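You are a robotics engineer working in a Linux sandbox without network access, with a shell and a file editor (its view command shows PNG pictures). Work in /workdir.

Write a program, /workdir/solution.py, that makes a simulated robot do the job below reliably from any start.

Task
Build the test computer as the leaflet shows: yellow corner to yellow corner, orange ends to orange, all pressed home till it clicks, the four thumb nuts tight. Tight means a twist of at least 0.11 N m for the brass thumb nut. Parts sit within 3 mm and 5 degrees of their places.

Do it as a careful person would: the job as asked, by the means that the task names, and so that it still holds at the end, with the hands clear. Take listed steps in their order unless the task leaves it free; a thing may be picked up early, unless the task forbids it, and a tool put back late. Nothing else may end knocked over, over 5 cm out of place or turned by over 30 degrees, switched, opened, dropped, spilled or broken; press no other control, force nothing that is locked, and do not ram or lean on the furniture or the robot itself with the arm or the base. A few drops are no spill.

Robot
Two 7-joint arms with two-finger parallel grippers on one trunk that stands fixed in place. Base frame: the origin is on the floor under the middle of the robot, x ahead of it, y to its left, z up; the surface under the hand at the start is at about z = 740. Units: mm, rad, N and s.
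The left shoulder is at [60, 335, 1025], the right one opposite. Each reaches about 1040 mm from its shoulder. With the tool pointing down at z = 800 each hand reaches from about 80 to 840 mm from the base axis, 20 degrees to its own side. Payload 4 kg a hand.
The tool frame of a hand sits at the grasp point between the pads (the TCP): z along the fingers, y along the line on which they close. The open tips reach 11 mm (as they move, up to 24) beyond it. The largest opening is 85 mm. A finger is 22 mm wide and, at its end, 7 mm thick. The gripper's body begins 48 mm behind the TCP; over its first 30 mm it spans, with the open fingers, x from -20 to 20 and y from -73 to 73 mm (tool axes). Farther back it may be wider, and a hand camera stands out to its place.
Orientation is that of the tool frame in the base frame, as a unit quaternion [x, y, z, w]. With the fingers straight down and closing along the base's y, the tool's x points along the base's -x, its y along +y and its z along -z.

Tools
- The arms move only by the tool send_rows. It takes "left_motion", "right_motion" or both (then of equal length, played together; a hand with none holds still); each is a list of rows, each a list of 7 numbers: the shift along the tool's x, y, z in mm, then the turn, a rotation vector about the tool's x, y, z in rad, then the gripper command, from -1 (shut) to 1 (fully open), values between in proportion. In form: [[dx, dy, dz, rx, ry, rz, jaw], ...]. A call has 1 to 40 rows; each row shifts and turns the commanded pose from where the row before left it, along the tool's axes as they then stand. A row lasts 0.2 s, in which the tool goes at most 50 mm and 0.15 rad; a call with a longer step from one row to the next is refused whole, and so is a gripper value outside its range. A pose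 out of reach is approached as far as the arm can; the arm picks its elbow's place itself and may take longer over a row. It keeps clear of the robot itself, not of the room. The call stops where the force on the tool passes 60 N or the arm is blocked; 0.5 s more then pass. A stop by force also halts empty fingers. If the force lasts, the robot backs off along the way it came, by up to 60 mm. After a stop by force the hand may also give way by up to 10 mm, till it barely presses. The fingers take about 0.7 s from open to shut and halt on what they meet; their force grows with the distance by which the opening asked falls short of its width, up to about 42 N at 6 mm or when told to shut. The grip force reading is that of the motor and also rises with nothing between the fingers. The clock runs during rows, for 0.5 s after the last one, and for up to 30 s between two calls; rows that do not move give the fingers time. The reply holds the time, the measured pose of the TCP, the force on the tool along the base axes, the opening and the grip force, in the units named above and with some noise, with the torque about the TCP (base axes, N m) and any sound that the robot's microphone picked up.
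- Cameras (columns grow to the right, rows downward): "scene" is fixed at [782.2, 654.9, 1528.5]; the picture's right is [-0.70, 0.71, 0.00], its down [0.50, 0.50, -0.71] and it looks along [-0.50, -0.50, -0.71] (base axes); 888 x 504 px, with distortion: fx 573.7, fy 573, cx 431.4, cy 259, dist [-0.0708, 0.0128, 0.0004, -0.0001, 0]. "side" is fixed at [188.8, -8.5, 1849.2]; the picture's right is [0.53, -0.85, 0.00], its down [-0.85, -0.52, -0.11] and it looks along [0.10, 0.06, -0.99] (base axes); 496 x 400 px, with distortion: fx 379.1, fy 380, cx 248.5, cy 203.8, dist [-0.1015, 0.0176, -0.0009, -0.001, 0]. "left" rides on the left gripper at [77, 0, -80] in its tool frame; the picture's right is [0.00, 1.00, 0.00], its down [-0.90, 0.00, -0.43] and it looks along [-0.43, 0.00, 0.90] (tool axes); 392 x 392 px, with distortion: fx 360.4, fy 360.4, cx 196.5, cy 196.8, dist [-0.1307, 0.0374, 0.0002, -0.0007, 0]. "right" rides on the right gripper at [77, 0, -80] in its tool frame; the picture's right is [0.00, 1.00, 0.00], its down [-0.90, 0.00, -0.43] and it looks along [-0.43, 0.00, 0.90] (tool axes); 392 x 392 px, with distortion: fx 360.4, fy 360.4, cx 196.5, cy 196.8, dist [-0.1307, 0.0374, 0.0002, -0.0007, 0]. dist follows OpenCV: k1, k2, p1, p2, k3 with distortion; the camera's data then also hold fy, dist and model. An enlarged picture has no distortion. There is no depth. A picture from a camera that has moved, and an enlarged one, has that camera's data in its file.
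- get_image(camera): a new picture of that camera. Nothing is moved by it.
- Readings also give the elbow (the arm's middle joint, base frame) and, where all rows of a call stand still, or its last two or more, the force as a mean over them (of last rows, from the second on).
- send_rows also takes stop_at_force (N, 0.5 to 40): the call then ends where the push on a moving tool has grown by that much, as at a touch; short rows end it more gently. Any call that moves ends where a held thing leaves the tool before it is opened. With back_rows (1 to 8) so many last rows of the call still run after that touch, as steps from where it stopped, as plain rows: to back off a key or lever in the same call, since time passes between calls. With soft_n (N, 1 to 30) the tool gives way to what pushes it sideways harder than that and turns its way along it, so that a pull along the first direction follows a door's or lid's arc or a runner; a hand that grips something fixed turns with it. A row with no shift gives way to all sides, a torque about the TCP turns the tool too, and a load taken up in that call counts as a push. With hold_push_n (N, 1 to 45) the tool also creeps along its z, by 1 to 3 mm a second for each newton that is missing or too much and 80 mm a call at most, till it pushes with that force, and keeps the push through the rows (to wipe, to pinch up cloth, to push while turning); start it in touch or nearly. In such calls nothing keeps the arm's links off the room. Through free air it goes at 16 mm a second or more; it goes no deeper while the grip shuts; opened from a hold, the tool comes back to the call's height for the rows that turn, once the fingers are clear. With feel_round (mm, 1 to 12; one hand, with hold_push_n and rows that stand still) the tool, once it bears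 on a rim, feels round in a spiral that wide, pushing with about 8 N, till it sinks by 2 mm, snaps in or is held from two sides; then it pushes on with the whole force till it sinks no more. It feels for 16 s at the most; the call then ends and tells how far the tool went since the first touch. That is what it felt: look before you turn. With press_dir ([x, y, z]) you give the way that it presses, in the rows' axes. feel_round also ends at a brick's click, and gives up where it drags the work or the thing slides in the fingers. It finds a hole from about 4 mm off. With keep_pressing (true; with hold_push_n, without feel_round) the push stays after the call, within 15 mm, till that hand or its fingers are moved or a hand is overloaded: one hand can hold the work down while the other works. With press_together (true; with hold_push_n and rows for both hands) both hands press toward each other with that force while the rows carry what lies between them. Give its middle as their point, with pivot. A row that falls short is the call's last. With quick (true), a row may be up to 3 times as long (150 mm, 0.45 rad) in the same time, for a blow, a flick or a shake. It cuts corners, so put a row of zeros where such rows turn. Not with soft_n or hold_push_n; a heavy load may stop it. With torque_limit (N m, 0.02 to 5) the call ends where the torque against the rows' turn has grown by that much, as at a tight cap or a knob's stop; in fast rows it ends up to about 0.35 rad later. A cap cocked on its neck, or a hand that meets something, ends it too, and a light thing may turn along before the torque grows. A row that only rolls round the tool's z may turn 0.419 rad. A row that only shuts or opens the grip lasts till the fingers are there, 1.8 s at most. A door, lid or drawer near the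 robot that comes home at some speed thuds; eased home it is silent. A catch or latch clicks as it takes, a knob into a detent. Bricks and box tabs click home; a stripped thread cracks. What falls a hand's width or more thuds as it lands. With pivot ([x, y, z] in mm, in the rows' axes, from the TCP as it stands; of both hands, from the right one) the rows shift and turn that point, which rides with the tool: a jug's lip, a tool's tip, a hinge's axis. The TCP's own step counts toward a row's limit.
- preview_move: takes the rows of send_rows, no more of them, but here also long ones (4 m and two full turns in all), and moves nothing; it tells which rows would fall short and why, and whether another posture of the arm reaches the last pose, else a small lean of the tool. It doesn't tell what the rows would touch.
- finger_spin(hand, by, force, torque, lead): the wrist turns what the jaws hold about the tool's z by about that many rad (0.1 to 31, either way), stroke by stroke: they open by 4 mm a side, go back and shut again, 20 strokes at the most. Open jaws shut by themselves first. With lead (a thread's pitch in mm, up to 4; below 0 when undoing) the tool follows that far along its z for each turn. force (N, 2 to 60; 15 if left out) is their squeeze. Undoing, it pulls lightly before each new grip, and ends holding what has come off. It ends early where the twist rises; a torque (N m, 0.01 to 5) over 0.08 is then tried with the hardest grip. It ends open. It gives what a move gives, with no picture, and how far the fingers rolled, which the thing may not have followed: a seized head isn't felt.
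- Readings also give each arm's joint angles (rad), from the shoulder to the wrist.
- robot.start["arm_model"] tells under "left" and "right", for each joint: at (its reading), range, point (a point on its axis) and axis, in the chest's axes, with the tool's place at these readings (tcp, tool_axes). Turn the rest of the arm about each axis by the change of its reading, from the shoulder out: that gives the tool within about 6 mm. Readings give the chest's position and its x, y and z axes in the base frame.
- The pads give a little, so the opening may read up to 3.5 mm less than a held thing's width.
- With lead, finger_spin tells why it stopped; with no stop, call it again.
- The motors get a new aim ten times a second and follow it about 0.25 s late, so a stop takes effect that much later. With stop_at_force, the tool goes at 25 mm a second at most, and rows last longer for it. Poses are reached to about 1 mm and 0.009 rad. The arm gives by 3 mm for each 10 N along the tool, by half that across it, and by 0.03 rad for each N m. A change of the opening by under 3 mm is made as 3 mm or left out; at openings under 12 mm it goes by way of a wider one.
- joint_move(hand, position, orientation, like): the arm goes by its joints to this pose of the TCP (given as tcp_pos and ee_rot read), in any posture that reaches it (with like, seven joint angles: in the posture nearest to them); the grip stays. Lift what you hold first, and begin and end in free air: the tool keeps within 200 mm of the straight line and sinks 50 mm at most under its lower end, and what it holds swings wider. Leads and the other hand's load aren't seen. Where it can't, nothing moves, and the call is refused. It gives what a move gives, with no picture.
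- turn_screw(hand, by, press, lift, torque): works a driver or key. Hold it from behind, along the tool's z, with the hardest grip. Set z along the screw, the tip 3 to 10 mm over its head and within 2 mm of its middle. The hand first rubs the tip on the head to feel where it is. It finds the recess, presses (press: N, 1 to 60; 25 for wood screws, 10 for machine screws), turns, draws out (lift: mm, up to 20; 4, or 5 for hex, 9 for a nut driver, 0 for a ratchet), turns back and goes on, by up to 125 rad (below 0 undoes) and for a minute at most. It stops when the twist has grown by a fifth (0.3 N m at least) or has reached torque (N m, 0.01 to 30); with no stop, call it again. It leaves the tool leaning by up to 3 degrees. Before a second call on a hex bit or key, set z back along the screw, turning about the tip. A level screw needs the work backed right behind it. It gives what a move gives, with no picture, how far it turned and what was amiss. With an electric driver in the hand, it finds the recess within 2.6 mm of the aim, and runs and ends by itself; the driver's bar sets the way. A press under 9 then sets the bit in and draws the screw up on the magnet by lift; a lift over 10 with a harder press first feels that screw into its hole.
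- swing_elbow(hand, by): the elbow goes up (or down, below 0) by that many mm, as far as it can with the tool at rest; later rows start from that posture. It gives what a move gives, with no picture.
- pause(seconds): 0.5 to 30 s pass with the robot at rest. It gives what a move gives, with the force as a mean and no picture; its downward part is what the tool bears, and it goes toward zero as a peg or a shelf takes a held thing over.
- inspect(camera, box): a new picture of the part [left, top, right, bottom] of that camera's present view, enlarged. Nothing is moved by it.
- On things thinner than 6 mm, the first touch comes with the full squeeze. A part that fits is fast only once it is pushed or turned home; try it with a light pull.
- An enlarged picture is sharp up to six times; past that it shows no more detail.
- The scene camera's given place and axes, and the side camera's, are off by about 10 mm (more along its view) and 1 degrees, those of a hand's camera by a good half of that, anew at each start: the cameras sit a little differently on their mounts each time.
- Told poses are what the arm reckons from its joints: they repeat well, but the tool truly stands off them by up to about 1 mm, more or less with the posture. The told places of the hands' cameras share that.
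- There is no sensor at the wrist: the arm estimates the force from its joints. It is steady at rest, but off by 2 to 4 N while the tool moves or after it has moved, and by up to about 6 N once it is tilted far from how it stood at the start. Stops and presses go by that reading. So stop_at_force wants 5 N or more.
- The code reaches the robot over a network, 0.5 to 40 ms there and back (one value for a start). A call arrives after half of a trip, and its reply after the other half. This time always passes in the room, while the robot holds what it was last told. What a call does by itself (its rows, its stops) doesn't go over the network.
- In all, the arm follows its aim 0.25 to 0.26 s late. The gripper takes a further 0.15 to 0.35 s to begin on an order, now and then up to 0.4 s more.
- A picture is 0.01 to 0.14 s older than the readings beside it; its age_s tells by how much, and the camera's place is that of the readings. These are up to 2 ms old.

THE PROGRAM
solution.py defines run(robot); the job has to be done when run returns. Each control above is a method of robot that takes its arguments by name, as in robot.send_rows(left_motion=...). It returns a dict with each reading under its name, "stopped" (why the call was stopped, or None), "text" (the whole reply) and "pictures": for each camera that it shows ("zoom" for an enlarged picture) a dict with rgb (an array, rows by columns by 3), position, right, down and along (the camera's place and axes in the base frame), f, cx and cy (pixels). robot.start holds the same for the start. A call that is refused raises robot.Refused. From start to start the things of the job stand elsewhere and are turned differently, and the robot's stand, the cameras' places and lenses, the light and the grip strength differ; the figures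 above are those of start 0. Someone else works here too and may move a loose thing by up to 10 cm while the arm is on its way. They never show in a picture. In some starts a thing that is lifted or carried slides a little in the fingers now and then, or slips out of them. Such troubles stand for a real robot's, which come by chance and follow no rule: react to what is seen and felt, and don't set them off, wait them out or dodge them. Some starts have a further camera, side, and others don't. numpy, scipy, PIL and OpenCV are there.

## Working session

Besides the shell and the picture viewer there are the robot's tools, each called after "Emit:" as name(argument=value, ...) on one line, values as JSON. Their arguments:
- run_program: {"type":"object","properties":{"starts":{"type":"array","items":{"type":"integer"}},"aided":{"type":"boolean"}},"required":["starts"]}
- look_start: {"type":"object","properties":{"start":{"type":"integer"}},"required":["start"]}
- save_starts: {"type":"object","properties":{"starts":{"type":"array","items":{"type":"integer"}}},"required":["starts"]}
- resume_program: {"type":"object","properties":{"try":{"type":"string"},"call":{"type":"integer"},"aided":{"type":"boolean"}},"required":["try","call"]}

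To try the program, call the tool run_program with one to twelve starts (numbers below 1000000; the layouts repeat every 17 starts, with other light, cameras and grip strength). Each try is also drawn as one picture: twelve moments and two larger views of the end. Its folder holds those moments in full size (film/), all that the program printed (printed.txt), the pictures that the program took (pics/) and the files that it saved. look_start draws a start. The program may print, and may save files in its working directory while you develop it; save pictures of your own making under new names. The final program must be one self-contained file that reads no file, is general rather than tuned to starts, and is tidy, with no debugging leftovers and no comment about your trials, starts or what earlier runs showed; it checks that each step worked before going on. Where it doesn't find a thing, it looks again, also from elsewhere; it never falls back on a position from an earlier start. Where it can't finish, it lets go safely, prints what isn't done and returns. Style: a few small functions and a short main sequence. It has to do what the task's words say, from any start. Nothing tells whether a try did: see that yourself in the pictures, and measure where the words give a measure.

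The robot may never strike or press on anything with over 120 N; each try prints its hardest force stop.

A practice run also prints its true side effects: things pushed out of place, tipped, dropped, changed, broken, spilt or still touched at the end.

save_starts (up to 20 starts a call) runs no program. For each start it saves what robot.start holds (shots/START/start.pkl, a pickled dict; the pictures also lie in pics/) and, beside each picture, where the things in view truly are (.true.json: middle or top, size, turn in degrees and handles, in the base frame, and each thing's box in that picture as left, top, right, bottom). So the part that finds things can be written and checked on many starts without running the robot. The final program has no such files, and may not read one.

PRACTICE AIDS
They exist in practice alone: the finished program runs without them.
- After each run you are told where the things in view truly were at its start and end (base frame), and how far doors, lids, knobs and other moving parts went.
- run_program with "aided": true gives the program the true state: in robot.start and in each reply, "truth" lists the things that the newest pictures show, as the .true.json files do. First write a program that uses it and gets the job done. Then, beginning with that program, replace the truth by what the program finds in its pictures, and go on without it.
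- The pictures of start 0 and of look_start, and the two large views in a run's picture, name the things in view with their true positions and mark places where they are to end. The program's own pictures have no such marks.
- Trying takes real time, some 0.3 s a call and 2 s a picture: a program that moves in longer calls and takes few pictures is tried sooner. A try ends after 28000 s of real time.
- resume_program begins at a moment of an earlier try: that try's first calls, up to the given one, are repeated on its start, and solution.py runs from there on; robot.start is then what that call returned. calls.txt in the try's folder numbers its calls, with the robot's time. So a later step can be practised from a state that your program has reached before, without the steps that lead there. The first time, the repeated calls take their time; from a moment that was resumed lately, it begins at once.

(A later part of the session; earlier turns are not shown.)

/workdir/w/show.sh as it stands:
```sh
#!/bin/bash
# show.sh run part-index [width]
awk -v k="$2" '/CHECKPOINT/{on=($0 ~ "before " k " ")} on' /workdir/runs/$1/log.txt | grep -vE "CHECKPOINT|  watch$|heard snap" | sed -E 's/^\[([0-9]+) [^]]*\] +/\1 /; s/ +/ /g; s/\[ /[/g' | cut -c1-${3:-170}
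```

Emit:
run_program(starts=[3060,3061,3062,3063,3064,3066,3068,3069,3072,3076])

```text
start 3060: the program ran to its end; ended at 1620 s after 1030 calls; force stops 0; side effects: none; picture: runs/038_start3060/film.png
truly, at the start (base frame, mm): green mainboard middle [458.0, 385.0, 782.0], turned -90.0 degrees; processor middle [340.0, -90.0, 767.0], turned -90.0 degrees; brass thumb nut middle [396.0, 513.0, 758.0], turned -24.0 degrees; brass thumb nut middle [254.0, 494.0, 758.0], turned 117.0 degrees; brass thumb nut middle [313.0, 381.0, 758.0], turned -80.0 degrees; brass thumb nut middle [263.0, 126.0, 758.0], turned 103.0 degrees; socket frame middle [336.0, -172.0, 764.0], turned -90.0 degrees; chipset heat sink middle [290.0, -301.0, 757.0], turned -140.0 degrees; wireless module middle [249.0, 22.0, 755.0], turned -122.0 degrees; security module middle [270.0, -145.0, 769.0], turned -90.0 degrees; beeper module middle [338.0, -299.0, 757.0], turned 58.0 degrees; boot stick middle [270.0, -255.0, 778.0], turned -90.0 degrees; white memory module middle [443.0, -236.0, 769.0], turned -90.0 degrees; white memory module middle [443.0, -284.0, 769.0], turned -90.0 degrees; tower cooler middle [453.0, -95.0, 808.0], turned -90.0 degrees; cooler fan middle [596.0, -191.0, 781.0], turned 178.0 degrees
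truly, at the end (base frame, mm): green mainboard middle [399.0, 117.0, 794.0], turned -90.0 degrees; processor middle [377.0, 111.0, 784.0], turned -90.0 degrees; brass thumb nut middle [396.0, 513.0, 758.0], turned -24.0 degrees; brass thumb nut middle [254.0, 494.0, 758.0], turned 117.0 degrees; brass thumb nut middle [313.0, 381.0, 758.0], turned -80.0 degrees; brass thumb nut middle [263.0, 126.0, 758.0], turned 103.0 degrees; socket frame middle [377.0, 112.0, 782.0], turned 0.0 degrees; chipset heat sink middle [446.0, 132.0, 788.0], turned 90.0 degrees; wireless module middle [249.0, 22.0, 755.0], turned -122.0 degrees; security module middle [270.0, -145.0, 769.0], turned -90.0 degrees; beeper module middle [338.0, -299.0, 757.0], turned 58.0 degrees; boot stick middle [270.0, -255.0, 778.0], turned -90.0 degrees; white memory module middle [394.0, 180.0, 798.0], turned -90.0 degrees; white memory module middle [394.0, 199.0, 797.0], turned -90.0 degrees; tower cooler middle [377.0, 126.0, 836.0], turned -90.0 degrees; cooler fan middle [377.0, 145.0, 854.0], turned -90.0 degrees
Attempt 1: dev drop.
Attempt 2: the fingers missed the processor.
Attempt 1: dev drop.
Attempt 2: the memory module has left the fingers.
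Attempt 1: dev drop.
Attempt 1: dev drop.
The computer is built.

start 3061: the program ran to its end; ended at 1472 s after 923 calls; force stops 0; side effects: none; picture: runs/038_start3061/film.png
truly, at the start (base frame, mm): green mainboard middle [458.0, 285.0, 782.0], turned -90.0 degrees; processor middle [340.0, -190.0, 767.0], turned -90.0 degrees; brass thumb nut middle [318.0, 377.0, 758.0], turned 158.0 degrees; brass thumb nut middle [280.0, 293.0, 758.0], turned -161.0 degrees; brass thumb nut middle [217.0, 295.0, 748.0], turned 90.0 degrees; brass thumb nut middle [252.0, 201.0, 758.0], turned -69.0 degrees; socket frame middle [336.0, -272.0, 764.0], turned -90.0 degrees; chipset heat sink middle [336.0, -355.0, 765.0], turned -90.0 degrees; wireless module middle [260.0, -126.0, 755.0], turned 142.0 degrees; security module middle [270.0, -245.0, 769.0], turned -90.0 degrees; beeper module middle [230.0, -220.0, 751.0], turned 147.0 degrees; boot stick middle [270.0, -355.0, 778.0], turned -90.0 degrees; white memory module middle [443.0, -336.0, 769.0], turned -90.0 degrees; white memory module middle [443.0, -384.0, 769.0], turned -90.0 degrees; tower cooler middle [517.0, -197.0, 792.0], turned 177.0 degrees; cooler fan middle [453.0, -278.0, 792.0], turned -90.0 degrees
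truly, at the end (base frame, mm): green mainboard middle [398.0, 17.0, 794.0], turned -90.0 degrees; processor middle [376.0, 12.0, 784.0], turned -90.0 degrees; brass thumb nut middle [318.0, 377.0, 758.0], turned 158.0 degrees; brass thumb nut middle [280.0, 293.0, 758.0], turned -161.0 degrees; brass thumb nut middle [217.0, 295.0, 748.0], turned 90.0 degrees; brass thumb nut middle [252.0, 201.0, 758.0], turned -69.0 degrees; socket frame middle [376.0, 12.0, 782.0], turned -180.0 degrees; chipset heat sink middle [445.0, 32.0, 788.0], turned 90.0 degrees; wireless module middle [260.0, -126.0, 755.0], turned 142.0 degrees; security module middle [270.0, -245.0, 769.0], turned -90.0 degrees; beeper module middle [226.0, -211.0, 746.0], turned 128.0 degrees; boot stick middle [270.0, -355.0, 778.0], turned -90.0 degrees; white memory module middle [393.0, 81.0, 798.0], turned -90.0 degrees; white memory module middle [393.0, 100.0, 798.0], turned -90.0 degrees; tower cooler middle [376.0, 27.0, 836.0], turned -90.0 degrees; cooler fan middle [376.0, 45.0, 854.0], turned -90.0 degrees
Attempt 1: dev drop.
Attempt 1: dev drop.
Attempt 1: the memory module has left the fingers.
Attempt 1: dev drop.
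The computer is built.

start 3062: the program ran to its end; ended at 1134 s after 748 calls; force stops 0; side effects: none; picture: runs/038_start3062/film.png
truly, at the start (base frame, mm): green mainboard middle [458.0, 285.0, 782.0], turned -90.0 degrees; processor middle [340.0, -190.0, 767.0], turned -90.0 degrees; brass thumb nut middle [261.0, 256.0, 758.0], turned -29.0 degrees; brass thumb nut middle [329.0, 339.0, 758.0], turned -132.0 degrees; brass thumb nut middle [339.0, 271.0, 758.0], turned -52.0 degrees; brass thumb nut middle [313.0, 231.0, 758.0], turned -104.0 degrees; socket frame middle [336.0, -272.0, 764.0], turned -90.0 degrees; chipset heat sink middle [338.0, -382.0, 761.0], turned 137.0 degrees; wireless module middle [239.0, -166.0, 755.0], turned -157.0 degrees; security module middle [270.0, -245.0, 769.0], turned -90.0 degrees; beeper module middle [221.0, -261.0, 746.0], turned 0.0 degrees; boot stick middle [270.0, -355.0, 778.0], turned -90.0 degrees; white memory module middle [443.0, -336.0, 769.0], turned -90.0 degrees; white memory module middle [443.0, -384.0, 769.0], turned -90.0 degrees; tower cooler middle [445.0, -201.0, 785.0], turned -91.0 degrees; cooler fan middle [453.0, -278.0, 792.0], turned -90.0 degrees
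truly, at the end (base frame, mm): green mainboard middle [398.0, 18.0, 794.0], turned -90.0 degrees; processor middle [375.0, 12.0, 784.0], turned -90.0 degrees; brass thumb nut middle [261.0, 256.0, 758.0], turned -29.0 degrees; brass thumb nut middle [329.0, 339.0, 758.0], turned -132.0 degrees; brass thumb nut middle [339.0, 271.0, 758.0], turned -52.0 degrees; brass thumb nut middle [313.0, 231.0, 758.0], turned -104.0 degrees; socket frame middle [376.0, 13.0, 782.0], turned -90.0 degrees; chipset heat sink middle [445.0, 33.0, 788.0], turned -90.0 degrees; wireless module middle [239.0, -166.0, 755.0], turned -157.0 degrees; security module middle [270.0, -245.0, 769.0], turned -90.0 degrees; beeper module middle [221.0, -261.0, 746.0], turned 0.0 degrees; boot stick middle [270.0, -355.0, 778.0], turned -90.0 degrees; white memory module middle [393.0, 81.0, 798.0], turned -90.0 degrees; white memory module middle [393.0, 100.0, 798.0], turned -90.0 degrees; tower cooler middle [376.0, 27.0, 836.0], turned -90.0 degrees; cooler fan middle [376.0, 46.0, 854.0], turned -90.0 degrees
Attempt 1: dev drop.
Attempt 1: dev drop.
Attempt 1: the memory module has left the fingers.
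Attempt 1: dev drop.
The computer is built.

start 3063: the program ran to its end; ended at 630 s after 431 calls; force stops 0; side effects: rig sink is still touched; picture: runs/038_start3063/film.png
truly, at the start (base frame, mm): green mainboard middle [458.0, 385.0, 782.0], turned -90.0 degrees; processor middle [340.0, -90.0, 767.0], turned -90.0 degrees; brass thumb nut middle [328.0, 348.0, 758.0], turned 90.0 degrees; brass thumb nut middle [240.0, 451.0, 758.0], turned -89.0 degrees; brass thumb nut middle [306.0, 400.0, 758.0], turned -73.0 degrees; socket frame middle [336.0, -172.0, 764.0], turned -90.0 degrees; chipset heat sink middle [337.0, -308.0, 755.0], turned -76.0 degrees; wireless module middle [228.0, -233.0, 751.0], turned 1.0 degrees; security module middle [270.0, -145.0, 769.0], turned -90.0 degrees; beeper module middle [262.0, -179.0, 757.0], turned -97.0 degrees; boot stick middle [270.0, -255.0, 778.0], turned -90.0 degrees; white memory module middle [443.0, -236.0, 769.0], turned -90.0 degrees; white memory module middle [443.0, -284.0, 769.0], turned -90.0 degrees; tower cooler middle [453.0, -95.0, 808.0], turned -90.0 degrees; cooler fan middle [453.0, -178.0, 792.0], turned -90.0 degrees; small video card middle [555.0, -182.0, 790.0], turned -90.0 degrees
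truly, at the end (base frame, mm): green mainboard middle [397.0, 116.0, 794.0], turned -90.0 degrees; processor middle [375.0, 112.0, 784.0], turned -90.0 degrees; brass thumb nut middle [328.0, 348.0, 758.0], turned 90.0 degrees; brass thumb nut middle [240.0, 451.0, 758.0], turned -89.0 degrees; brass thumb nut middle [306.0, 400.0, 758.0], turned -74.0 degrees; brass thumb nut middle [217.0, 65.0, 748.0], turned 93.0 degrees; socket frame middle [375.0, 111.0, 782.0], turned 90.0 degrees; chipset heat sink middle [316.0, -260.0, 808.0], turned -178.0 degrees; wireless module middle [228.0, -233.0, 751.0], turned 0.0 degrees; security module middle [270.0, -145.0, 769.0], turned -90.0 degrees; beeper module middle [262.0, -179.0, 757.0], turned -97.0 degrees; boot stick middle [270.0, -255.0, 778.0], turned -90.0 degrees; white memory module middle [443.0, -236.0, 769.0], turned -90.0 degrees; white memory module middle [443.0, -284.0, 769.0], turned -90.0 degrees; tower cooler middle [453.0, -95.0, 808.0], turned -90.0 degrees; cooler fan middle [453.0, -178.0, 792.0], turned -90.0 degrees
Attempt 1: the chipset heat sink is not where it was.
CRASH p(bench, hand)
                         ~~~~~~~~^^^^^^^^^^^^^
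  File "solution.py", line 2021, in dev_drop
    fine = [P for A, B in zip([hand.tool()] + way, way) for P in line(A, B, 40)]
                              ~~~~~~~~~~~~~~^~~~~
TypeError: can only concatenate list (not "NoneType") to list

start 3064: the program ran to its end; ended at 1582 s after 902 calls; force stops 0; side effects: none; picture: runs/038_start3064/film.png
truly, at the start (base frame, mm): green mainboard middle [458.0, 235.0, 782.0], turned -90.0 degrees; processor middle [340.0, -240.0, 767.0], turned -90.0 degrees; brass thumb nut middle [229.0, 271.0, 747.0], turned -26.0 degrees; brass thumb nut middle [267.0, 240.0, 758.0], turned 163.0 degrees; brass thumb nut middle [328.0, 244.0, 758.0], turned -15.0 degrees; brass thumb nut middle [255.0, 142.0, 758.0], turned 139.0 degrees; socket frame middle [336.0, -322.0, 764.0], turned -90.0 degrees; chipset heat sink middle [307.0, -407.0, 761.0], turned -114.0 degrees; wireless module middle [247.0, -258.0, 755.0], turned 26.0 degrees; security module middle [270.0, -295.0, 769.0], turned -90.0 degrees; beeper module middle [292.0, -201.0, 757.0], turned 91.0 degrees; boot stick middle [270.0, -405.0, 778.0], turned -90.0 degrees; white memory module middle [443.0, -386.0, 769.0], turned -90.0 degrees; white memory module middle [443.0, -434.0, 769.0], turned -90.0 degrees; tower cooler middle [453.0, -245.0, 808.0], turned -90.0 degrees; cooler fan middle [453.0, -328.0, 792.0], turned -90.0 degrees
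truly, at the end (base frame, mm): green mainboard middle [399.0, -32.0, 794.0], turned -90.0 degrees; processor middle [377.0, -37.0, 784.0], turned -90.0 degrees; brass thumb nut middle [229.0, 271.0, 747.0], turned -26.0 degrees; brass thumb nut middle [267.0, 240.0, 758.0], turned 163.0 degrees; brass thumb nut middle [328.0, 244.0, 758.0], turned -15.0 degrees; brass thumb nut middle [255.0, 142.0, 758.0], turned 139.0 degrees; socket frame middle [377.0, -37.0, 782.0], turned -90.0 degrees; chipset heat sink middle [446.0, -17.0, 788.0], turned -90.0 degrees; wireless module middle [247.0, -258.0, 755.0], turned 26.0 degrees; security module middle [270.0, -295.0, 769.0], turned -90.0 degrees; beeper module middle [292.0, -201.0, 757.0], turned 91.0 degrees; boot stick middle [270.0, -405.0, 778.0], turned -90.0 degrees; white memory module middle [454.0, -200.0, 754.0], turned -84.0 degrees; white memory module middle [443.0, -434.0, 769.0], turned -90.0 degrees; tower cooler middle [444.0, -244.0, 808.0], turned -73.0 degrees; cooler fan middle [453.0, -328.0, 792.0], turned -90.0 degrees
Attempt 1: dev drop.
Attempt 2: the socket frame has left the fingers.
Attempt 1: dev drop.
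Attempt 2: no way was found to get hold of the memory module.
Attempt 3: no way was found to get hold of the memory module.
Attempt 4: no way was found to get hold of the memory module.
Attempt 5: no way was found to get hold of the memory module.
Attempt 6: no way was found to get hold of the memory module.
Attempt 7: no way was found to get hold of the memory module.
Attempt 8: no way was found to get hold of the memory module.
Attempt 9: no way was found to get hold of the memory module.
Attempt 10: no way was found to get hold of the memory module.
Attempt 11: no way was found to get hold of the memory module.
Attempt 12: no way was found to get hold of the memory module.
Attempt 13: no way was found to get hold of the memory module.
Attempt 14: no way was found to get hold of the memory module.
Attempt 15: no way was found to get hold of the memory module.
Stopped: the memory module could not be mounted. Not mounted: thumb nut, thumb nut, thumb nut, wireless module, security module, beeper module, boot stick, memory module, memory module, tower cooler, cooler fan, video card, thumb nut.

start 3066: the program ran to its end; ended at 1024 s after 769 calls; force stops 0; side effects: none; picture: runs/038_start3066/film.png
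truly, at the start (base frame, mm): green mainboard middle [458.0, 235.0, 782.0], turned -90.0 degrees; processor middle [340.0, -240.0, 767.0], turned -90.0 degrees; brass thumb nut middle [323.0, 299.0, 758.0], turned 79.0 degrees; brass thumb nut middle [239.0, 219.0, 758.0], turned 13.0 degrees; brass thumb nut middle [255.0, 284.0, 758.0], turned 90.0 degrees; brass thumb nut middle [213.0, 51.0, 748.0], turned 91.0 degrees; socket frame middle [336.0, -322.0, 764.0], turned -90.0 degrees; chipset heat sink middle [256.0, -126.0, 760.0], turned -52.0 degrees; wireless module middle [228.0, -393.0, 751.0], turned -7.0 degrees; security module middle [270.0, -295.0, 769.0], turned -90.0 degrees; beeper module middle [256.0, -445.0, 757.0], turned 13.0 degrees; boot stick middle [270.0, -405.0, 778.0], turned -90.0 degrees; white memory module middle [443.0, -386.0, 769.0], turned -90.0 degrees; white memory module middle [443.0, -434.0, 769.0], turned -90.0 degrees; tower cooler middle [453.0, -245.0, 808.0], turned -90.0 degrees; cooler fan middle [453.0, -328.0, 792.0], turned -90.0 degrees
truly, at the end (base frame, mm): green mainboard middle [399.0, -33.0, 794.0], turned -90.0 degrees; processor middle [376.0, -37.0, 784.0], turned -90.0 degrees; brass thumb nut middle [323.0, 299.0, 758.0], turned 79.0 degrees; brass thumb nut middle [239.0, 219.0, 758.0], turned 13.0 degrees; brass thumb nut middle [255.0, 284.0, 758.0], turned 90.0 degrees; brass thumb nut middle [213.0, 51.0, 748.0], turned 91.0 degrees; socket frame middle [377.0, -38.0, 782.0], turned 90.0 degrees; chipset heat sink middle [138.0, 171.0, 55.0], turned -112.0 degrees; wireless module middle [227.0, -393.0, 751.0], turned -6.0 degrees; security module middle [270.0, -295.0, 769.0], turned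 -90.0 degrees; beeper module middle [256.0, -445.0, 757.0], turned 13.0 degrees; boot stick middle [270.0, -405.0, 778.0], turned -90.0 degrees; white memory module middle [443.0, -386.0, 769.0], turned -90.0 degrees; white memory module middle [443.0, -434.0, 769.0], turned -90.0 degrees; tower cooler middle [453.0, -245.0, 808.0], turned -90.0 degrees; cooler fan middle [453.0, -328.0, 792.0], turned -90.0 degrees
Attempt 1: dev drop.
Attempt 1: dev drop.
Stopped: the chipset heat sink was not found. Not mounted: thumb nut, thumb nut, thumb nut, chipset heat sink, wireless module, security module, beeper module, boot stick, memory module, memory module, tower cooler, cooler fan, video card, thumb nut.

start 3068: the program ran to its end; ended at 1332 s after 862 calls; force stops 0; side effects: none; picture: runs/038_start3068/film.png
truly, at the start (base frame, mm): green mainboard middle [458.0, 285.0, 782.0], turned -90.0 degrees; processor middle [340.0, -190.0, 767.0], turned -90.0 degrees; brass thumb nut middle [327.0, 407.0, 758.0], turned 108.0 degrees; brass thumb nut middle [316.0, 312.0, 758.0], turned 26.0 degrees; brass thumb nut middle [576.0, 54.0, 758.0], turned 133.0 degrees; socket frame middle [336.0, -272.0, 764.0], turned -90.0 degrees; chipset heat sink middle [336.0, -355.0, 765.0], turned -90.0 degrees; wireless module middle [234.0, -89.0, 754.0], turned -42.0 degrees; security module middle [270.0, -245.0, 769.0], turned -90.0 degrees; beeper module middle [239.0, -333.0, 757.0], turned -33.0 degrees; boot stick middle [270.0, -355.0, 778.0], turned -90.0 degrees; white memory module middle [443.0, -336.0, 769.0], turned -90.0 degrees; white memory module middle [443.0, -384.0, 769.0], turned -90.0 degrees; tower cooler middle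 [453.0, -195.0, 808.0], turned -90.0 degrees; cooler fan middle [453.0, -278.0, 792.0], turned -90.0 degrees; small video card middle [555.0, -281.0, 790.0], turned -90.0 degrees
truly, at the end (base frame, mm): green mainboard middle [398.0, 18.0, 794.0], turned -90.0 degrees; processor middle [375.0, 12.0, 784.0], turned -90.0 degrees; brass thumb nut middle [327.0, 407.0, 758.0], turned 108.0 degrees; brass thumb nut middle [316.0, 312.0, 758.0], turned 26.0 degrees; brass thumb nut middle [576.0, 54.0, 758.0], turned 133.0 degrees; socket frame middle [376.0, 13.0, 782.0], turned -90.0 degrees; chipset heat sink middle [445.0, 33.0, 788.0], turned 90.0 degrees; wireless module middle [233.0, -89.0, 754.0], turned -41.0 degrees; security module middle [270.0, -245.0, 769.0], turned -90.0 degrees; beeper module middle [239.0, -333.0, 757.0], turned -33.0 degrees; boot stick middle [270.0, -355.0, 778.0], turned -90.0 degrees; white memory module middle [393.0, 81.0, 797.0], turned -90.0 degrees; white memory module middle [393.0, 100.0, 798.0], turned -90.0 degrees; tower cooler middle [375.0, 27.0, 836.0], turned -90.0 degrees; cooler fan middle [375.0, 46.0, 854.0], turned 90.0 degrees; small video card middle [479.0, -22.0, 820.0], turned -90.0 degrees
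Attempt 1: dev drop.
Attempt 1: dev drop.
Attempt 1: dev drop.
The computer is built.

start 3069: the program ran to its end; ended at 2420 s after 1407 calls; force stops 0; side effects: none; picture: runs/038_start3069/film.png
truly, at the start (base frame, mm): green mainboard middle [608.0, 35.0, 782.0], turned -90.0 degrees; processor middle [490.0, -440.0, 767.0], turned -90.0 degrees; brass thumb nut middle [462.0, 164.0, 758.0], turned 65.0 degrees; brass thumb nut middle [377.0, 46.0, 747.0], turned 59.0 degrees; brass thumb nut middle [405.0, 128.0, 758.0], turned -50.0 degrees; brass thumb nut middle [404.0, -47.0, 758.0], turned -55.0 degrees; socket frame middle [486.0, -522.0, 764.0], turned -90.0 degrees; chipset heat sink middle [383.0, -659.0, 754.0], turned -135.0 degrees; wireless module middle [384.0, -492.0, 754.0], turned -59.0 degrees; security module middle [420.0, -495.0, 769.0], turned -90.0 degrees; beeper module middle [445.0, -608.0, 757.0], turned -38.0 degrees; boot stick middle [420.0, -605.0, 778.0], turned -90.0 degrees; white memory module middle [593.0, -586.0, 769.0], turned -90.0 degrees; white memory module middle [593.0, -634.0, 769.0], turned -90.0 degrees; tower cooler middle [603.0, -445.0, 808.0], turned -90.0 degrees; cooler fan middle [603.0, -528.0, 792.0], turned -90.0 degrees
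truly, at the end (base frame, mm): green mainboard middle [548.0, -232.0, 794.0], turned -90.0 degrees; processor middle [526.0, -237.0, 784.0], turned -90.0 degrees; brass thumb nut middle [462.0, 164.0, 758.0], turned 65.0 degrees; brass thumb nut middle [377.0, 46.0, 747.0], turned 59.0 degrees; brass thumb nut middle [405.0, 128.0, 758.0], turned -50.0 degrees; brass thumb nut middle [404.0, -47.0, 758.0], turned -55.0 degrees; socket frame middle [526.0, -237.0, 782.0], turned -90.0 degrees; chipset heat sink middle [595.0, -217.0, 788.0], turned -90.0 degrees; wireless module middle [383.0, -492.0, 754.0], turned -59.0 degrees; security module middle [420.0, -495.0, 769.0], turned -90.0 degrees; beeper module middle [445.0, -608.0, 757.0], turned -38.0 degrees; boot stick middle [416.0, -605.0, 778.0], turned -90.0 degrees; white memory module middle [576.0, -557.0, 765.0], turned -107.0 degrees; white memory module middle [593.0, -634.0, 769.0], turned -90.0 degrees; tower cooler middle [603.0, -445.0, 808.0], turned -90.0 degrees; cooler fan middle [603.0, -527.0, 793.0], turned -90.0 degrees
Attempt 1: dev drop.
Attempt 2: the socket frame has slid too far in the fingers.
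Attempt 1: dev drop.
Attempt 2: the fingers missed the memory module.
Attempt 3: the fingers missed the memory module.
Attempt 4: the fingers missed the memory module.
Attempt 5: the memory module does not come to lie well.
Attempt 6: the fingers missed the memory module.
Attempt 7: the fingers missed the memory module.
Attempt 8: the fingers missed the memory module.
WALL LIMIT

start 3072: the program ran to its end; ended at 1494 s after 992 calls; force stops 0; side effects: none; picture: runs/038_start3072/film.png
truly, at the start (base frame, mm): green mainboard middle [608.0, -65.0, 782.0], turned -90.0 degrees; processor middle [490.0, -540.0, 767.0], turned -90.0 degrees; brass thumb nut middle [480.0, 59.0, 758.0], turned 20.0 degrees; brass thumb nut middle [410.0, -83.0, 758.0], turned 140.0 degrees; brass thumb nut middle [392.0, -40.0, 758.0], turned -27.0 degrees; brass thumb nut middle [700.0, -257.0, 758.0], turned 21.0 degrees; socket frame middle [486.0, -622.0, 764.0], turned -90.0 degrees; chipset heat sink middle [461.0, -764.0, 754.0], turned -112.0 degrees; wireless module middle [384.0, -497.0, 754.0], turned -59.0 degrees; security module middle [420.0, -595.0, 769.0], turned -90.0 degrees; beeper module middle [398.0, -769.0, 752.0], turned -74.0 degrees; boot stick middle [420.0, -705.0, 778.0], turned -90.0 degrees; white memory module middle [593.0, -686.0, 769.0], turned -90.0 degrees; white memory module middle [593.0, -734.0, 769.0], turned -90.0 degrees; tower cooler middle [603.0, -545.0, 808.0], turned -90.0 degrees; cooler fan middle [603.0, -628.0, 792.0], turned -90.0 degrees
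truly, at the end (base frame, mm): green mainboard middle [548.0, -333.0, 794.0], turned -90.0 degrees; processor middle [526.0, -338.0, 784.0], turned -90.0 degrees; brass thumb nut middle [480.0, 59.0, 758.0], turned 20.0 degrees; brass thumb nut middle [410.0, -83.0, 758.0], turned 140.0 degrees; brass thumb nut middle [392.0, -40.0, 758.0], turned -27.0 degrees; brass thumb nut middle [700.0, -257.0, 758.0], turned 21.0 degrees; socket frame middle [526.0, -338.0, 782.0], turned -90.0 degrees; chipset heat sink middle [595.0, -318.0, 788.0], turned -90.0 degrees; wireless module middle [382.0, -497.0, 753.0], turned -61.0 degrees; security module middle [420.0, -595.0, 769.0], turned -90.0 degrees; beeper module middle [398.0, -769.0, 752.0], turned -74.0 degrees; boot stick middle [420.0, -705.0, 778.0], turned -90.0 degrees; white memory module middle [543.0, -269.0, 797.0], turned -90.0 degrees; white memory module middle [543.0, -250.0, 797.0], turned -90.0 degrees; tower cooler middle [526.0, -323.0, 836.0], turned -90.0 degrees; cooler fan middle [526.0, -305.0, 854.0], turned -90.0 degrees
Attempt 1: dev drop.
Attempt 1: dev drop.
Attempt 2: the processor is not in its place.
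Attempt 1: dev drop.
The computer is built.

start 3076: the program ran to its end; ended at 1240 s after 823 calls; force stops 0; side effects: none; picture: runs/038_start3076/film.png
truly, at the start (base frame, mm): green mainboard middle [458.0, 185.0, 782.0], turned -90.0 degrees; processor middle [340.0, -290.0, 767.0], turned -90.0 degrees; brass thumb nut middle [317.0, 290.0, 758.0], turned -37.0 degrees; brass thumb nut middle [210.0, 212.0, 748.0], turned 91.0 degrees; brass thumb nut middle [342.0, 190.0, 758.0], turned 85.0 degrees; brass thumb nut middle [242.0, 54.0, 758.0], turned 148.0 degrees; socket frame middle [336.0, -372.0, 764.0], turned -90.0 degrees; chipset heat sink middle [226.0, -380.0, 751.0], turned -97.0 degrees; wireless module middle [219.0, -296.0, 744.0], turned 89.0 degrees; security module middle [270.0, -345.0, 769.0], turned -90.0 degrees; beeper module middle [249.0, -487.0, 757.0], turned -40.0 degrees; boot stick middle [270.0, -455.0, 778.0], turned -90.0 degrees; white memory module middle [443.0, -436.0, 769.0], turned -90.0 degrees; white memory module middle [443.0, -484.0, 769.0], turned -90.0 degrees; tower cooler middle [453.0, -295.0, 808.0], turned -90.0 degrees; cooler fan middle [453.0, -378.0, 792.0], turned -90.0 degrees
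truly, at the end (base frame, mm): green mainboard middle [398.0, -83.0, 794.0], turned -90.0 degrees; processor middle [376.0, -88.0, 784.0], turned -90.0 degrees; brass thumb nut middle [317.0, 290.0, 758.0], turned -37.0 degrees; brass thumb nut middle [210.0, 212.0, 748.0], turned 91.0 degrees; brass thumb nut middle [342.0, 190.0, 758.0], turned 85.0 degrees; brass thumb nut middle [242.0, 54.0, 758.0], turned 148.0 degrees; socket frame middle [376.0, -88.0, 782.0], turned 180.0 degrees; chipset heat sink middle [445.0, -68.0, 788.0], turned -90.0 degrees; wireless module middle [219.0, -296.0, 744.0], turned 89.0 degrees; security module middle [270.0, -345.0, 769.0], turned -90.0 degrees; beeper module middle [249.0, -487.0, 757.0], turned -40.0 degrees; boot stick middle [270.0, -455.0, 778.0], turned -90.0 degrees; white memory module middle [393.0, -20.0, 798.0], turned -90.0 degrees; white memory module middle [393.0, -1.0, 798.0], turned -90.0 degrees; tower cooler middle [376.0, -74.0, 836.0], turned -90.0 degrees; cooler fan middle [376.0, -55.0, 854.0], turned -90.0 degrees
Attempt 1: dev drop.
Attempt 1: dev drop.
Attempt 1: dev drop.
The computer is built.
```

```bash
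cd /workdir; for r in 3064 3069; do echo == $r; w/show.sh 038_start$r 11 200 | grep -vE "  watch|overlook" | head -70; done
```

```text
== 3064
592 plan memory module [45.3 -351.7 -27.1] tilt 4 ready slant 4 right cost 4.4 w 6 open 20/20 slant at goal 0
595 refit grasp MEMORY moved [0.1 -0.2 0. ] [-0.1 -0.1 -0.3] score 0.73
601 grasped memory module width 6.3 of 6.0
606 heard thud, thud
606 DEV DROP memory module [76.9 -151. 120.8] tilt 2 7 of 23
606 TROUBLE dev_drop dev drop
615 changes 589 615 [(320, 112.0, -149.0), (532, 43.0, -152.0)]
624 recognise memory module None 532 [43. -152.] 3 views 0.67 L 1 [66.6 -194.1 -23.3] tilt 94 mid [462.3 -209.4 754.2]
624 plan memory module [66.6 -194.1 -23.3] tilt 94 DETOUR slant 20 DRAG right [56.2 -188.2 -23.3] tilt 94
630 feel nudge 7 False short by [0.8 0.2 0.9] F [0.2 0.1 0.9]
631 feel nudge 12 False short by [0.4 -0.6 0.2] F [0.3 -1.6 -0.1]
641 confirm tower cooler LOST 0.33
650 recognise tower cooler None 0 [55. -215.] 3 views 0.44 L 1 [52.1 -226.1 -25.8] tilt 0 mid [447.9 -244.5 808. ]
660 recognise memory module None 0 [38. -176.] 3 views 0.73 L 1 [62.1 -191.8 -25.2] tilt 91 mid [457.7 -207. 753.4]
660 plan memory module [62.1 -191.8 -25.2] tilt 91 DETOUR slant 20 DRAG right [51.7 -185.8 -25.2] tilt 91
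667 feel nudge 7 False short by [0.3 0.4 -0.7] F [-0.2 -0.3 0.1]
668 feel nudge 12 False short by [-0.2 -0.9 -0.2] F [1.5 -4.4 -0.3]
678 confirm tower cooler LOST 0.3
687 recognise tower cooler None 0 [50. -214.] 3 views 0.46 L 1 [49.6 -225.2 -26. ] tilt 0 mid [443.6 -244.1 807.8]
697 recognise memory module None 0 [33. -174.] 3 views 0.78 L 1 [55.8 -184.3 -24.9] tilt 90 mid [453.7 -199.3 753.7]
697 TROUBLE plan no way was found to get hold of the memory module
717 recognise memory module None 0 [39. -170.] 3 views 0.8 L 1 [55.6 -184. -23.9] tilt 93 mid [453.5 -199.1 754. ]
717 TROUBLE plan no way was found to get hold of the memory module
732 recognise memory module None 0 [39. -169.] 3 views 0.81 L 1 [55.8 -184.4 -24.5] tilt 92 mid [453.7 -199.4 753.7]
732 TROUBLE plan no way was found to get hold of the memory module
748 recognise memory module None 0 [39. -170.] 3 views 0.8 L 1 [55.7 -184.1 -23.8] tilt 94 mid [453.7 -199.2 753.6]
748 TROUBLE plan no way was found to get hold of the memory module
763 recognise memory module None 0 [39. -170.] 3 views 0.81 L 1 [55.6 -184.2 -24.2] tilt 93 mid [453.6 -199.3 753.6]
763 TROUBLE plan no way was found to get hold of the memory module
778 recognise memory module None 0 [39. -170.] 3 views 0.8 L 1 [55.8 -184.5 -24.4] tilt 93 mid [453.8 -199.5 753.5]
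778 TROUBLE plan no way was found to get hold of the memory module
793 recognise memory module None 0 [39. -170.] 3 views 0.79 L 1 [55.7 -184.3 -24.1] tilt 94 mid [453.6 -199.3 753.5]
793 TROUBLE plan no way was found to get hold of the memory module
808 recognise memory module None 0 [39. -170.] 3 views 0.8 L 1 [55.6 -184. -23.8] tilt 93 mid [453.5 -199.1 753.9]
808 TROUBLE plan no way was found to get hold of the memory module
823 recognise memory module None 0 [39. -169.] 3 views 0.81 L 1 [55.5 -184.5 -24.8] tilt 91 mid [453.5 -199.5 753.5]
823 TROUBLE plan no way was found to get hold of the memory module
838 recognise memory module None 0 [39. -170.] 3 views 0.82 L 1 [55.7 -184.2 -24.7] tilt 92 mid [453.6 -199.2 753.5]
838 TROUBLE plan no way was found to get hold of the memory module
853 recognise memory module None 0 [39. -170.] 3 views 0.79 L 1 [55.7 -184.5 -24.8] tilt 92 mid [453.7 -199.5 753.3]
853 TROUBLE plan no way was found to get hold of the memory module
868 recognise memory module None 0 [39. -170.] 3 views 0.8 L 1 [55.9 -184.2 -23.8] tilt 94 mid [453.9 -199.3 753.8]
868 TROUBLE plan no way was found to get hold of the memory module
883 recognise memory module None 0 [39. -170.] 3 views 0.8 L 1 [55.9 -184.4 -24.3] tilt 92 mid [453.8 -199.4 753.8]
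883 TROUBLE plan no way was found to get hold of the memory module
898 recognise memory module None 0 [39. -170.] 3 views 0.81 L 1 [55.6 -184.4 -24.4] tilt 92 mid [453.6 -199.4 753.9]
898 TROUBLE plan no way was found to get hold of the memory module
901 TROUBLE build_in the memory module could not be mounted
902 END MB 243
== 3069
617 plan memory module [45.3 -353.9 -27.2] tilt 0 ready slant 0 right cost 4.9 w 6 open 15/20 slant at goal 0
620 refit grasp MEMORY moved [0.2 -0.2 0. ] [-0.3 0.2 0.2] score 0.68
626 grasped memory module width 6.4 of 6.0
631 heard thud
631 DEV DROP memory module [55.8 -313.4 118.8] tilt 0 3 of 21
631 TROUBLE dev_drop dev drop
640 changes 614 640 []
653 recognise memory module orange 329 [-7. -321.] 3 views 0.51 L 1 [58.5 -332.1 -26.8] tilt 40 mid [607.1 -553. 765.1]
667 recognise memory module orange 228 [82. -330.] 3 views 0.33 L 0.6 [58.6 -332.8 -25.1] tilt 49 mid [607.4 -551.7 764.8]
702 recognise memory module orange 557 [4. -318.] 3 views 0.52 L 1 [58.4 -332.2 -27.1] tilt 40 mid [607.1 -553. 764.7]
702 plan memory module [58.4 -332.2 -27.1] tilt 40 DETOUR slant 20 DRAG right [-16.6 -332.2 -27.1] tilt 40
710 feel nudge 7 False short by [0.8 -0.9 -0.2] F [0.2 -0.7 -0.9]
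711 feel nudge 12 False short by [0. -0. 0.2] F [1.3 -1. -0.6]
726 recognise memory module None 0 [-33. -323.] 3 views 0.22 L 1 [40.8 -307.8 19.9] tilt 65 mid [583.2 -554.3 805.8]
729 changes 614 729 []
742 recognise memory module orange 662 [-6. -328.] 3 views 0.67 L 1 [49.4 -340.9 -27.6] tilt 59 mid [598.2 -558.1 760. ]
742 plan memory module [49.4 -340.9 -27.6] tilt 59 DETOUR slant 20 DRAG right [-25.6 -340.9 -27.6] tilt 59
748 feel nudge 7 False short by [-0.2 -0.7 3.3] F [-1.1 -0.6 4.2]
749 feel nudge 12 False short by [1.8 -1.7 1.6] F [2.8 -2.5 5.3]
764 recognise memory module None 0 [-42. -328.] 3 views 0.21 L 1 [-6.6 -367.3 21. ] tilt 68 mid [545.6 -583.5 805.9]
767 changes 614 767 []
781 recognise memory module orange 567 [-33. -322.] 3 views 0.64 L 1 [28.1 -340.5 -27.6] tilt 58 mid [576.9 -557.7 760.1]
781 plan memory module [28.1 -340.5 -27.6] tilt 58 DETOUR slant 20 DRAG right [-46.9 -340.4 -27.6] tilt 58
788 feel nudge 7 False short by [-0.5 -0.3 3.2] F [0.8 -0.4 5.5]
789 feel nudge 12 False short by [-2.3 0.5 -2. ] F [1.1 -0.7 -1.6]
803 recognise memory module None 0 [-64. -328.] 3 views 0.18 L 1 [-56.9 -335.8 28.4] tilt 69 mid [508.3 -568.1 813.2]
806 changes 614 806 []
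820 recognise memory module orange 771 [-23. -326.] 3 views 0.75 L 1 [29.2 -340.9 -20.4] tilt 68 mid [577.2 -556.8 764.6]
820 plan memory module [29.2 -340.9 -20.4] tilt 68 DETOUR slant 25 right cost 46.3 w 35 open 40/49 slant at goal 25
823 refit grasp MEMORY moved [-0.7 0.6 0. ] [-0.1 0.5 0.4] score 0.65
832 TROUBLE grasp the fingers missed the memory module
849 recognise memory module None 0 [12. -327.] 3 views 0.65 L 1 [28.6 -340.6 -20.6] tilt 69 mid [576.9 -556.4 764.3]
849 plan memory module [28.6 -340.6 -20.6] tilt 69 DETOUR slant 20 DRAG right [40.6 -340.6 -20.6] tilt 69
856 feel nudge 7 False short by [-0.1 0.5 0.3] F [0.5 -1.6 0.3]
857 feel nudge 12 False short by [-0.3 -0. 0.7] F [-0.6 -2.1 -1.5]
872 recognise memory module None 0 [24. -327.] 3 views 0.71 L 1 [29.2 -341.4 -19.1] tilt 70 mid [577.3 -557. 765.4]
872 plan memory module [29.2 -341.4 -19.1] tilt 70 DETOUR slant 20 right cost 9.8 w 35 open 44/49 slant at goal 20
875 refit grasp MEMORY moved [-0.3 0.4 0. ] [0.8 0.3 0.2] score 0.65
884 TROUBLE grasp the fingers missed the memory module
900 recognise memory module None 0 [12. -327.] 3 views 0.65 L 1 [28.6 -340.4 -20.3] tilt 69 mid [576.9 -556.2 764.5]
900 plan memory module [28.6 -340.4 -20.3] tilt 69 DETOUR slant 20 DRAG right [40.6 -340.4 -20.3] tilt 69
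906 feel nudge 7 False short by [0.3 -0.3 0.3] F [0.5 -0.6 0.3]
907 feel nudge 12 False short by [-0. -0. -0.1] F [1. -0.1 -0.3]
920 recognise memory module None 0 [24. -327.] 3 views 0.67 L 1 [29. -341.1 -18.7] tilt 72 mid [577.4 -556.6 765.2]
920 plan memory module [29. -341.1 -18.7] tilt 72 DETOUR slant 18 right cost 9.8 w 35 open 44/49 slant at goal 18
923 refit grasp MEMORY moved [-0.5 0.3 0. ] [1.7 0.1 0.7] score 0.6
930 TROUBLE grasp the fingers missed the memory module
948 recognise memory module None 0 [12. -327.] 3 views 0.65 L 1 [28.6 -340.4 -20.8] tilt 68 mid [576.9 -556.2 764.2]
948 plan memory module [28.6 -340.4 -20.8] tilt 68 DETOUR slant 20 DRAG right [40.6 -340.4 -20.8] tilt 68
954 feel nudge 7 False short by [0.3 0.1 -0. ] F [1.6 -0.3 -0.4]
955 feel nudge 12 False short by [0.1 0.3 0.2] F [2.1 -1.3 -1.2]
969 recognise memory module None 0 [24. -327.] 3 views 0.6 L 1 [28.8 -341.5 -27.1] tilt 60 mid [577.5 -558.5 760.1]
969 plan memory module [28.8 -341.5 -27.1] tilt 60 DETOUR slant 20 DRAG right [-46.2 -341.5 -27.1] tilt 60
975 feel nudge 7 True short by [0.2 -0.3 3.1] F [-0.5 0.7 2.5]
989 recognise memory module None 0 [12. -329.] 3 views 0.64 L 1 [28.8 -341.7 -26.9] tilt 61 mid [577.5 -558.6 760.1]
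989 plan memory module [28.8 -341.7 -26.9] tilt 61 DETOUR slant 20 DRAG right [-46.2 -341.7 -26.9] tilt 61
995 feel nudge 7 False short by [0.6 -0.3 3.3] F [-2. 1.3 6.2]
996 feel nudge 12 True short by [47.8 -2.3 2.2] F [1.8 -0.3 -2. ]
1011 recognise memory module None 0 [-63. -329.] 3 views 0.15 L 1 [-31.9 -331.9 46.3] tilt 106 mid [517.7 -547.3 819.9]
1014 changes 614 1014 []
1028 recognise memory module orange 719 [-27. -327.] 3 views 0.72 L 1 [28. -340.4 -27.9] tilt 58 mid [576.8 -557.7 759.9]
1028 plan memory module [28. -340.4 -27.9] tilt 58 DETOUR slant 20 DRAG right [-47. -340.4 -27.9] tilt 58
1034 feel nudge 7 False short by [0.2 -0.5 3.7] F [-3.1 -1.1 5.1]
1035 feel nudge 12 False short by [-0.2 0.8 -1.3] F [1.8 0.3 1.4]
1050 recognise memory module None 0 [-64. -328.] 3 views 0.17 L 1 [-33.7 -306.1 46.8] tilt 93 mid [515.3 -555.7 824.2]
1053 changes 614 1053 []
1066 recognise memory module orange 783 [-24. -327.] 3 views 0.57 L 1 [28.1 -342.4 -16.1] tilt 73 mid [576.6 -557.8 767.4]
1076 recognise memory module gold 303 [72. -339.] 3 views 0.65 L 1 [28.8 -341.1 -18.5] tilt 73 mid [577.2 -556.5 764.9]
1076 TROUBLE fetch the memory module does not come to lie well
1091 recognise memory module None 0 [12. -327.] 3 views 0.69 L 1 [29.1 -341.5 -19. ] tilt 70 mid [577.3 -557.1 765.5]
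```

```bash
cd /workdir; for r in 3060 3061 3062; do echo == $r; grep -B5 -A7 "left the fingers" runs/038_start$r/log.txt | cut -c1-190; c=$(grep "left the fingers" runs/038_start$r/log.txt | head -1 | sed -E 's/^\[([0-9]+).*/\1/'); awk -v c=$c '{n=substr($1,2)+0} n>=c-7 && n<=c' runs/038_start$r/raw.txt | sed -E 's/ M \[[^]]*\]//; s/ q \[[^]]*\]//' | cut -c1-220; done
```

```text
== 3060
[553 818 c130]   recognise memory module None 5715 [11. 59.] 3 views 0.76 L 1 [10.5 40.7 10.6] tilt 91 mid [409.7 175.6 788.3]
[553 818 c143]   plan memory module [10.5 40.7 10.6] tilt 91 ready slant 1 left cost 6.3 w 35 open 44/47 slant at goal 60 right cost 5.8 w 6 open 20/20 slant at goal 20
[557 841 c143]   refit grasp MEMORY moved [-0.7 -0.6  0. ] [-0.3  0.1  0.2] score 0.74
[563 850 c143]   grasped memory module width 35.5 of 35.0
[567 856 c143]     STOPPED send_rows stopped in row 8 (left hand): the held thing left the tool; the commanded pose is now the measured one
[568 858 c143]   TROUBLE send the memory module has left the fingers
[571 864 c143]   overlook left [0.1 0.2 0. ] at [0.7 0.1 0.1] 0.52
[575 870 c144]   watch
[580 878 c144]   changes 513 580 [(5630, -35.0, 20.0)]
[589 887 c150]   recognise memory module None 5630 [-35.  20.] 3 views 0.73 L 1 [-23.6   7.7  10.9] tilt 90 mid [364.  139.2 788.8]
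[589 887 c162]   plan memory module [-23.6   7.7  10.9] tilt 90 ready slant 19 right cost 11.0 w 35 open 49/47 slant at goal 33 left cost 3.6 w 6 open 20/20 slant at goal 0
[594 914 c162]   refit grasp MEMORY moved [ 0.1 -0.8  0. ] [-0.2  0.2  0.1] score 0.72
[600 923 c162]   grasped memory module width 35.5 of 35.0
[561 847.4] send_rows l 13 {'stop_at_force': 9} [363.9, 177.3, 809.6] F [2.0, -2.0, -0.5] w 44.4 0.0 left joints allow a turn about the tool's z of: [4.712, -3.84]
[562 848.2] send_rows l 1 {'stop_at_force': 9} [364.6, 178.4, 809.5] F [1.9, -2.4, -1.8] w 44.4 0.1 left joints allow a turn about the tool's z of: [4.712, -3.84]
[563 849.8] send_rows l 1  [364.7, 178.3, 809.8] F [1.7, -2.2, -0.7] w 35.5 34.4 left joints allow a turn about the tool's z of: [4.712, -3.84]
[564 851.5] send_rows l 6  [364.4, 178.0, 816.6] F [1.8, -2.5, -3.4] w 35.5 35.0 left joints allow a turn about the tool's z of: [4.712, -3.84]
[565 852.6] send_rows l 3 {'stop_at_force': 25} [364.3, 177.9, 824.1] F [1.1, -1.4, -2.6] w 35.5 35.2 left joints allow a turn about the tool's z of: [4.712, -3.84]
[566 853.7] send_rows l 3  [364.7, 178.3, 855.7] F [1.3, -1.9, -3.3] w 35.3 34.6 left joints allow a turn about the tool's z of: [4.712, -4.014]
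[567 855.9] send_rows l 14  [333.1, 109.8, 873.2] F [0.2, -0.7, 1.5] w 0.0 28.2 left joints allow a turn about the tool's z of: [5.76, -2.967] stopped in row 8 (left hand): the held thing left the tool; the commanded pos
[568 857.9] pause r 0 {'seconds': 1.5} [368.5, -459.1, 1096.6] F [-1.0, 1.4, -0.2] w 85.2 0.1
== 3061
[585 864 c127]   watch
[585 864 c127]   plan memory module [  44.3 -401.7  -27.2] tilt 1 ready slant 1 right cost 6.4 w 6 open 20/15 slant at goal 0
[588 869 c127]   refit grasp MEMORY moved [0.1 0.3 0. ] [ 0.2 -0.   0.1] score 0.79
[594 876 c127]   grasped memory module width 6.0 of 6.0
[597 880 c127]     STOPPED send_rows stopped in row 3 (right hand): the held thing left the tool; the commanded pose is now the measured one
[598 882 c127]   TROUBLE send the memory module has left the fingers
[601 889 c128]   overlook right [-0.3 -0.9 -0. ] at [-0.3 -1.  -0. ] 0.58
[605 894 c128]   watch
[609 901 c128]   changes 581 609 []
[622 916 c133]   recognise memory module orange 153 [ -26. -398.] 3 views 0.83 L 1 [  44.2 -401.9  -27.2] tilt 10 mid [ 442.9 -381.8  768.5]
[622 916 c134]   plan memory module [  44.2 -401.9  -27.2] tilt 10 ready slant 10 right cost 7.5 w 6 open 20/15 slant at goal 0
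[626 927 c134]   refit grasp MEMORY moved [-0.2 -0.3  0. ] [-0.3  0.1 -0.2] score 0.59
[632 935 c134]   grasped memory module width 6.0 of 6.0
[591 871.7] send_rows r 2  [444.0, -384.0, 842.3] F [-1.9, -1.1, 0.9] w 19.9 0.1 right joints allow a turn about the tool's z of: [4.363, -4.014]
[592 874.6] send_rows r 12 {'stop_at_force': 9} [442.6, -385.4, 806.1] F [-0.3, -0.7, 0.1] w 19.9 0.0 right joints allow a turn about the tool's z of: [4.363, -4.014]
[593 875.3] send_rows r 1 {'stop_at_force': 9} [443.8, -384.2, 807.1] F [-0.4, -0.9, -0.6] w 19.9 0.1 right joints allow a turn about the tool's z of: [4.363, -4.014]
[594 876.4] send_rows r 1  [443.7, -384.2, 806.9] F [-0.6, -1.0, -0.5] w 6.0 35.1 right joints allow a turn about the tool's z of: [4.363, -4.014]
[595 878.1] send_rows r 6  [443.8, -384.1, 813.3] F [-0.7, -0.8, -2.1] w 6.0 34.4 right joints allow a turn about the tool's z of: [4.363, -4.014]
[596 879.2] send_rows r 3 {'stop_at_force': 25} [443.5, -384.0, 820.7] F [0.1, -0.1, -1.4] w 6.0 34.0 right joints allow a turn about the tool's z of: [4.363, -4.014]
[597 880.3] send_rows r 3  [444.0, -384.1, 853.4] F [-1.2, -0.2, -1.0] w 0.0 29.1 right joints allow a turn about the tool's z of: [4.363, -4.014] stopped in row 3 (right hand): the held thing left the tool; the commande
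[598 882.3] pause r 0 {'seconds': 1.5} [444.1, -384.1, 853.4] F [-1.1, -0.1, -1.1] w 0.0 27.9
== 3062
[487 695 c103]   watch
[487 695 c104]   plan memory module [  44.8 -400.   -27.2] tilt 4 ready slant 4 right cost 6.4 w 6 open 20/15 slant at goal 0
[490 700 c104]   refit grasp MEMORY moved [-0.1  0.1  0. ] [-0.2  0.1  0.1] score 0.89
[496 708 c104]   grasped memory module width 6.1 of 6.0
[497 710 c104]     STOPPED send_rows stopped in row 6 (right hand): the held thing left the tool; the commanded pose is now the measured one
[498 712 c104]   TROUBLE send the memory module has left the fingers
[501 718 c104]   overlook right [-0.1  0.1  0.1] at [ 0.1 -0.3  0.2] 0.62
[504 721 c104]   watch
[508 727 c104]   changes 481 508 []
[521 742 c112]   recognise memory module orange 245 [ -24. -405.] 3 views 0.86 L 1 [  44.8 -399.1  -27.4] tilt 10 mid [ 443.2 -384.9  768.3]
[521 742 c113]   plan memory module [  44.8 -399.1  -27.4] tilt 10 ready slant 10 right cost 7.6 w 6 open 20/15 slant at goal 0
[524 754 c113]   refit grasp MEMORY moved [-0.4  0.1  0. ] [ 0.5 -0.1  0.2] score 0.85
[530 762 c113]   grasped memory module width 6.1 of 6.0
[491 701.0] send_rows r 3  [443.7, -387.4, 841.9] F [0.8, 0.3, 0.8] w 19.7 0.1 right joints allow a turn about the tool's z of: [4.363, -4.014]
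[492 701.9] send_rows r 2  [443.1, -388.1, 842.1] F [0.3, 0.3, 0.8] w 19.7 0.1 right joints allow a turn about the tool's z of: [4.363, -4.014]
[493 702.8] send_rows r 2  [442.9, -388.2, 842.1] F [-0.1, -0.6, -1.0] w 19.7 0.2 right joints allow a turn about the tool's z of: [4.363, -4.014]
[494 705.7] send_rows r 12 {'stop_at_force': 9} [442.7, -386.4, 806.3] F [-0.5, 0.1, 1.0] w 19.7 0.0 right joints allow a turn about the tool's z of: [4.363, -4.014]
[495 706.4] send_rows r 1 {'stop_at_force': 9} [443.4, -385.9, 806.6] F [-1.2, 0.2, 2.0] w 19.7 0.1 right joints allow a turn about the tool's z of: [4.363, -4.014]
[496 707.8] send_rows r 1  [443.5, -385.7, 806.5] F [-1.2, 0.4, 2.1] w 6.1 34.2 right joints allow a turn about the tool's z of: [4.363, -4.014]
[497 709.5] send_rows r 6  [443.3, -385.5, 813.3] F [0.3, 2.1, 0.2] w 0.0 28.9 right joints allow a turn about the tool's z of: [4.363, -4.014] stopped in row 6 (right hand): the held thing left the tool; the commanded p
[498 711.5] pause r 0 {'seconds': 1.5} [443.3, -385.5, 813.3] F [0.4, 2.2, 0.1] w 0.0 28.7
```

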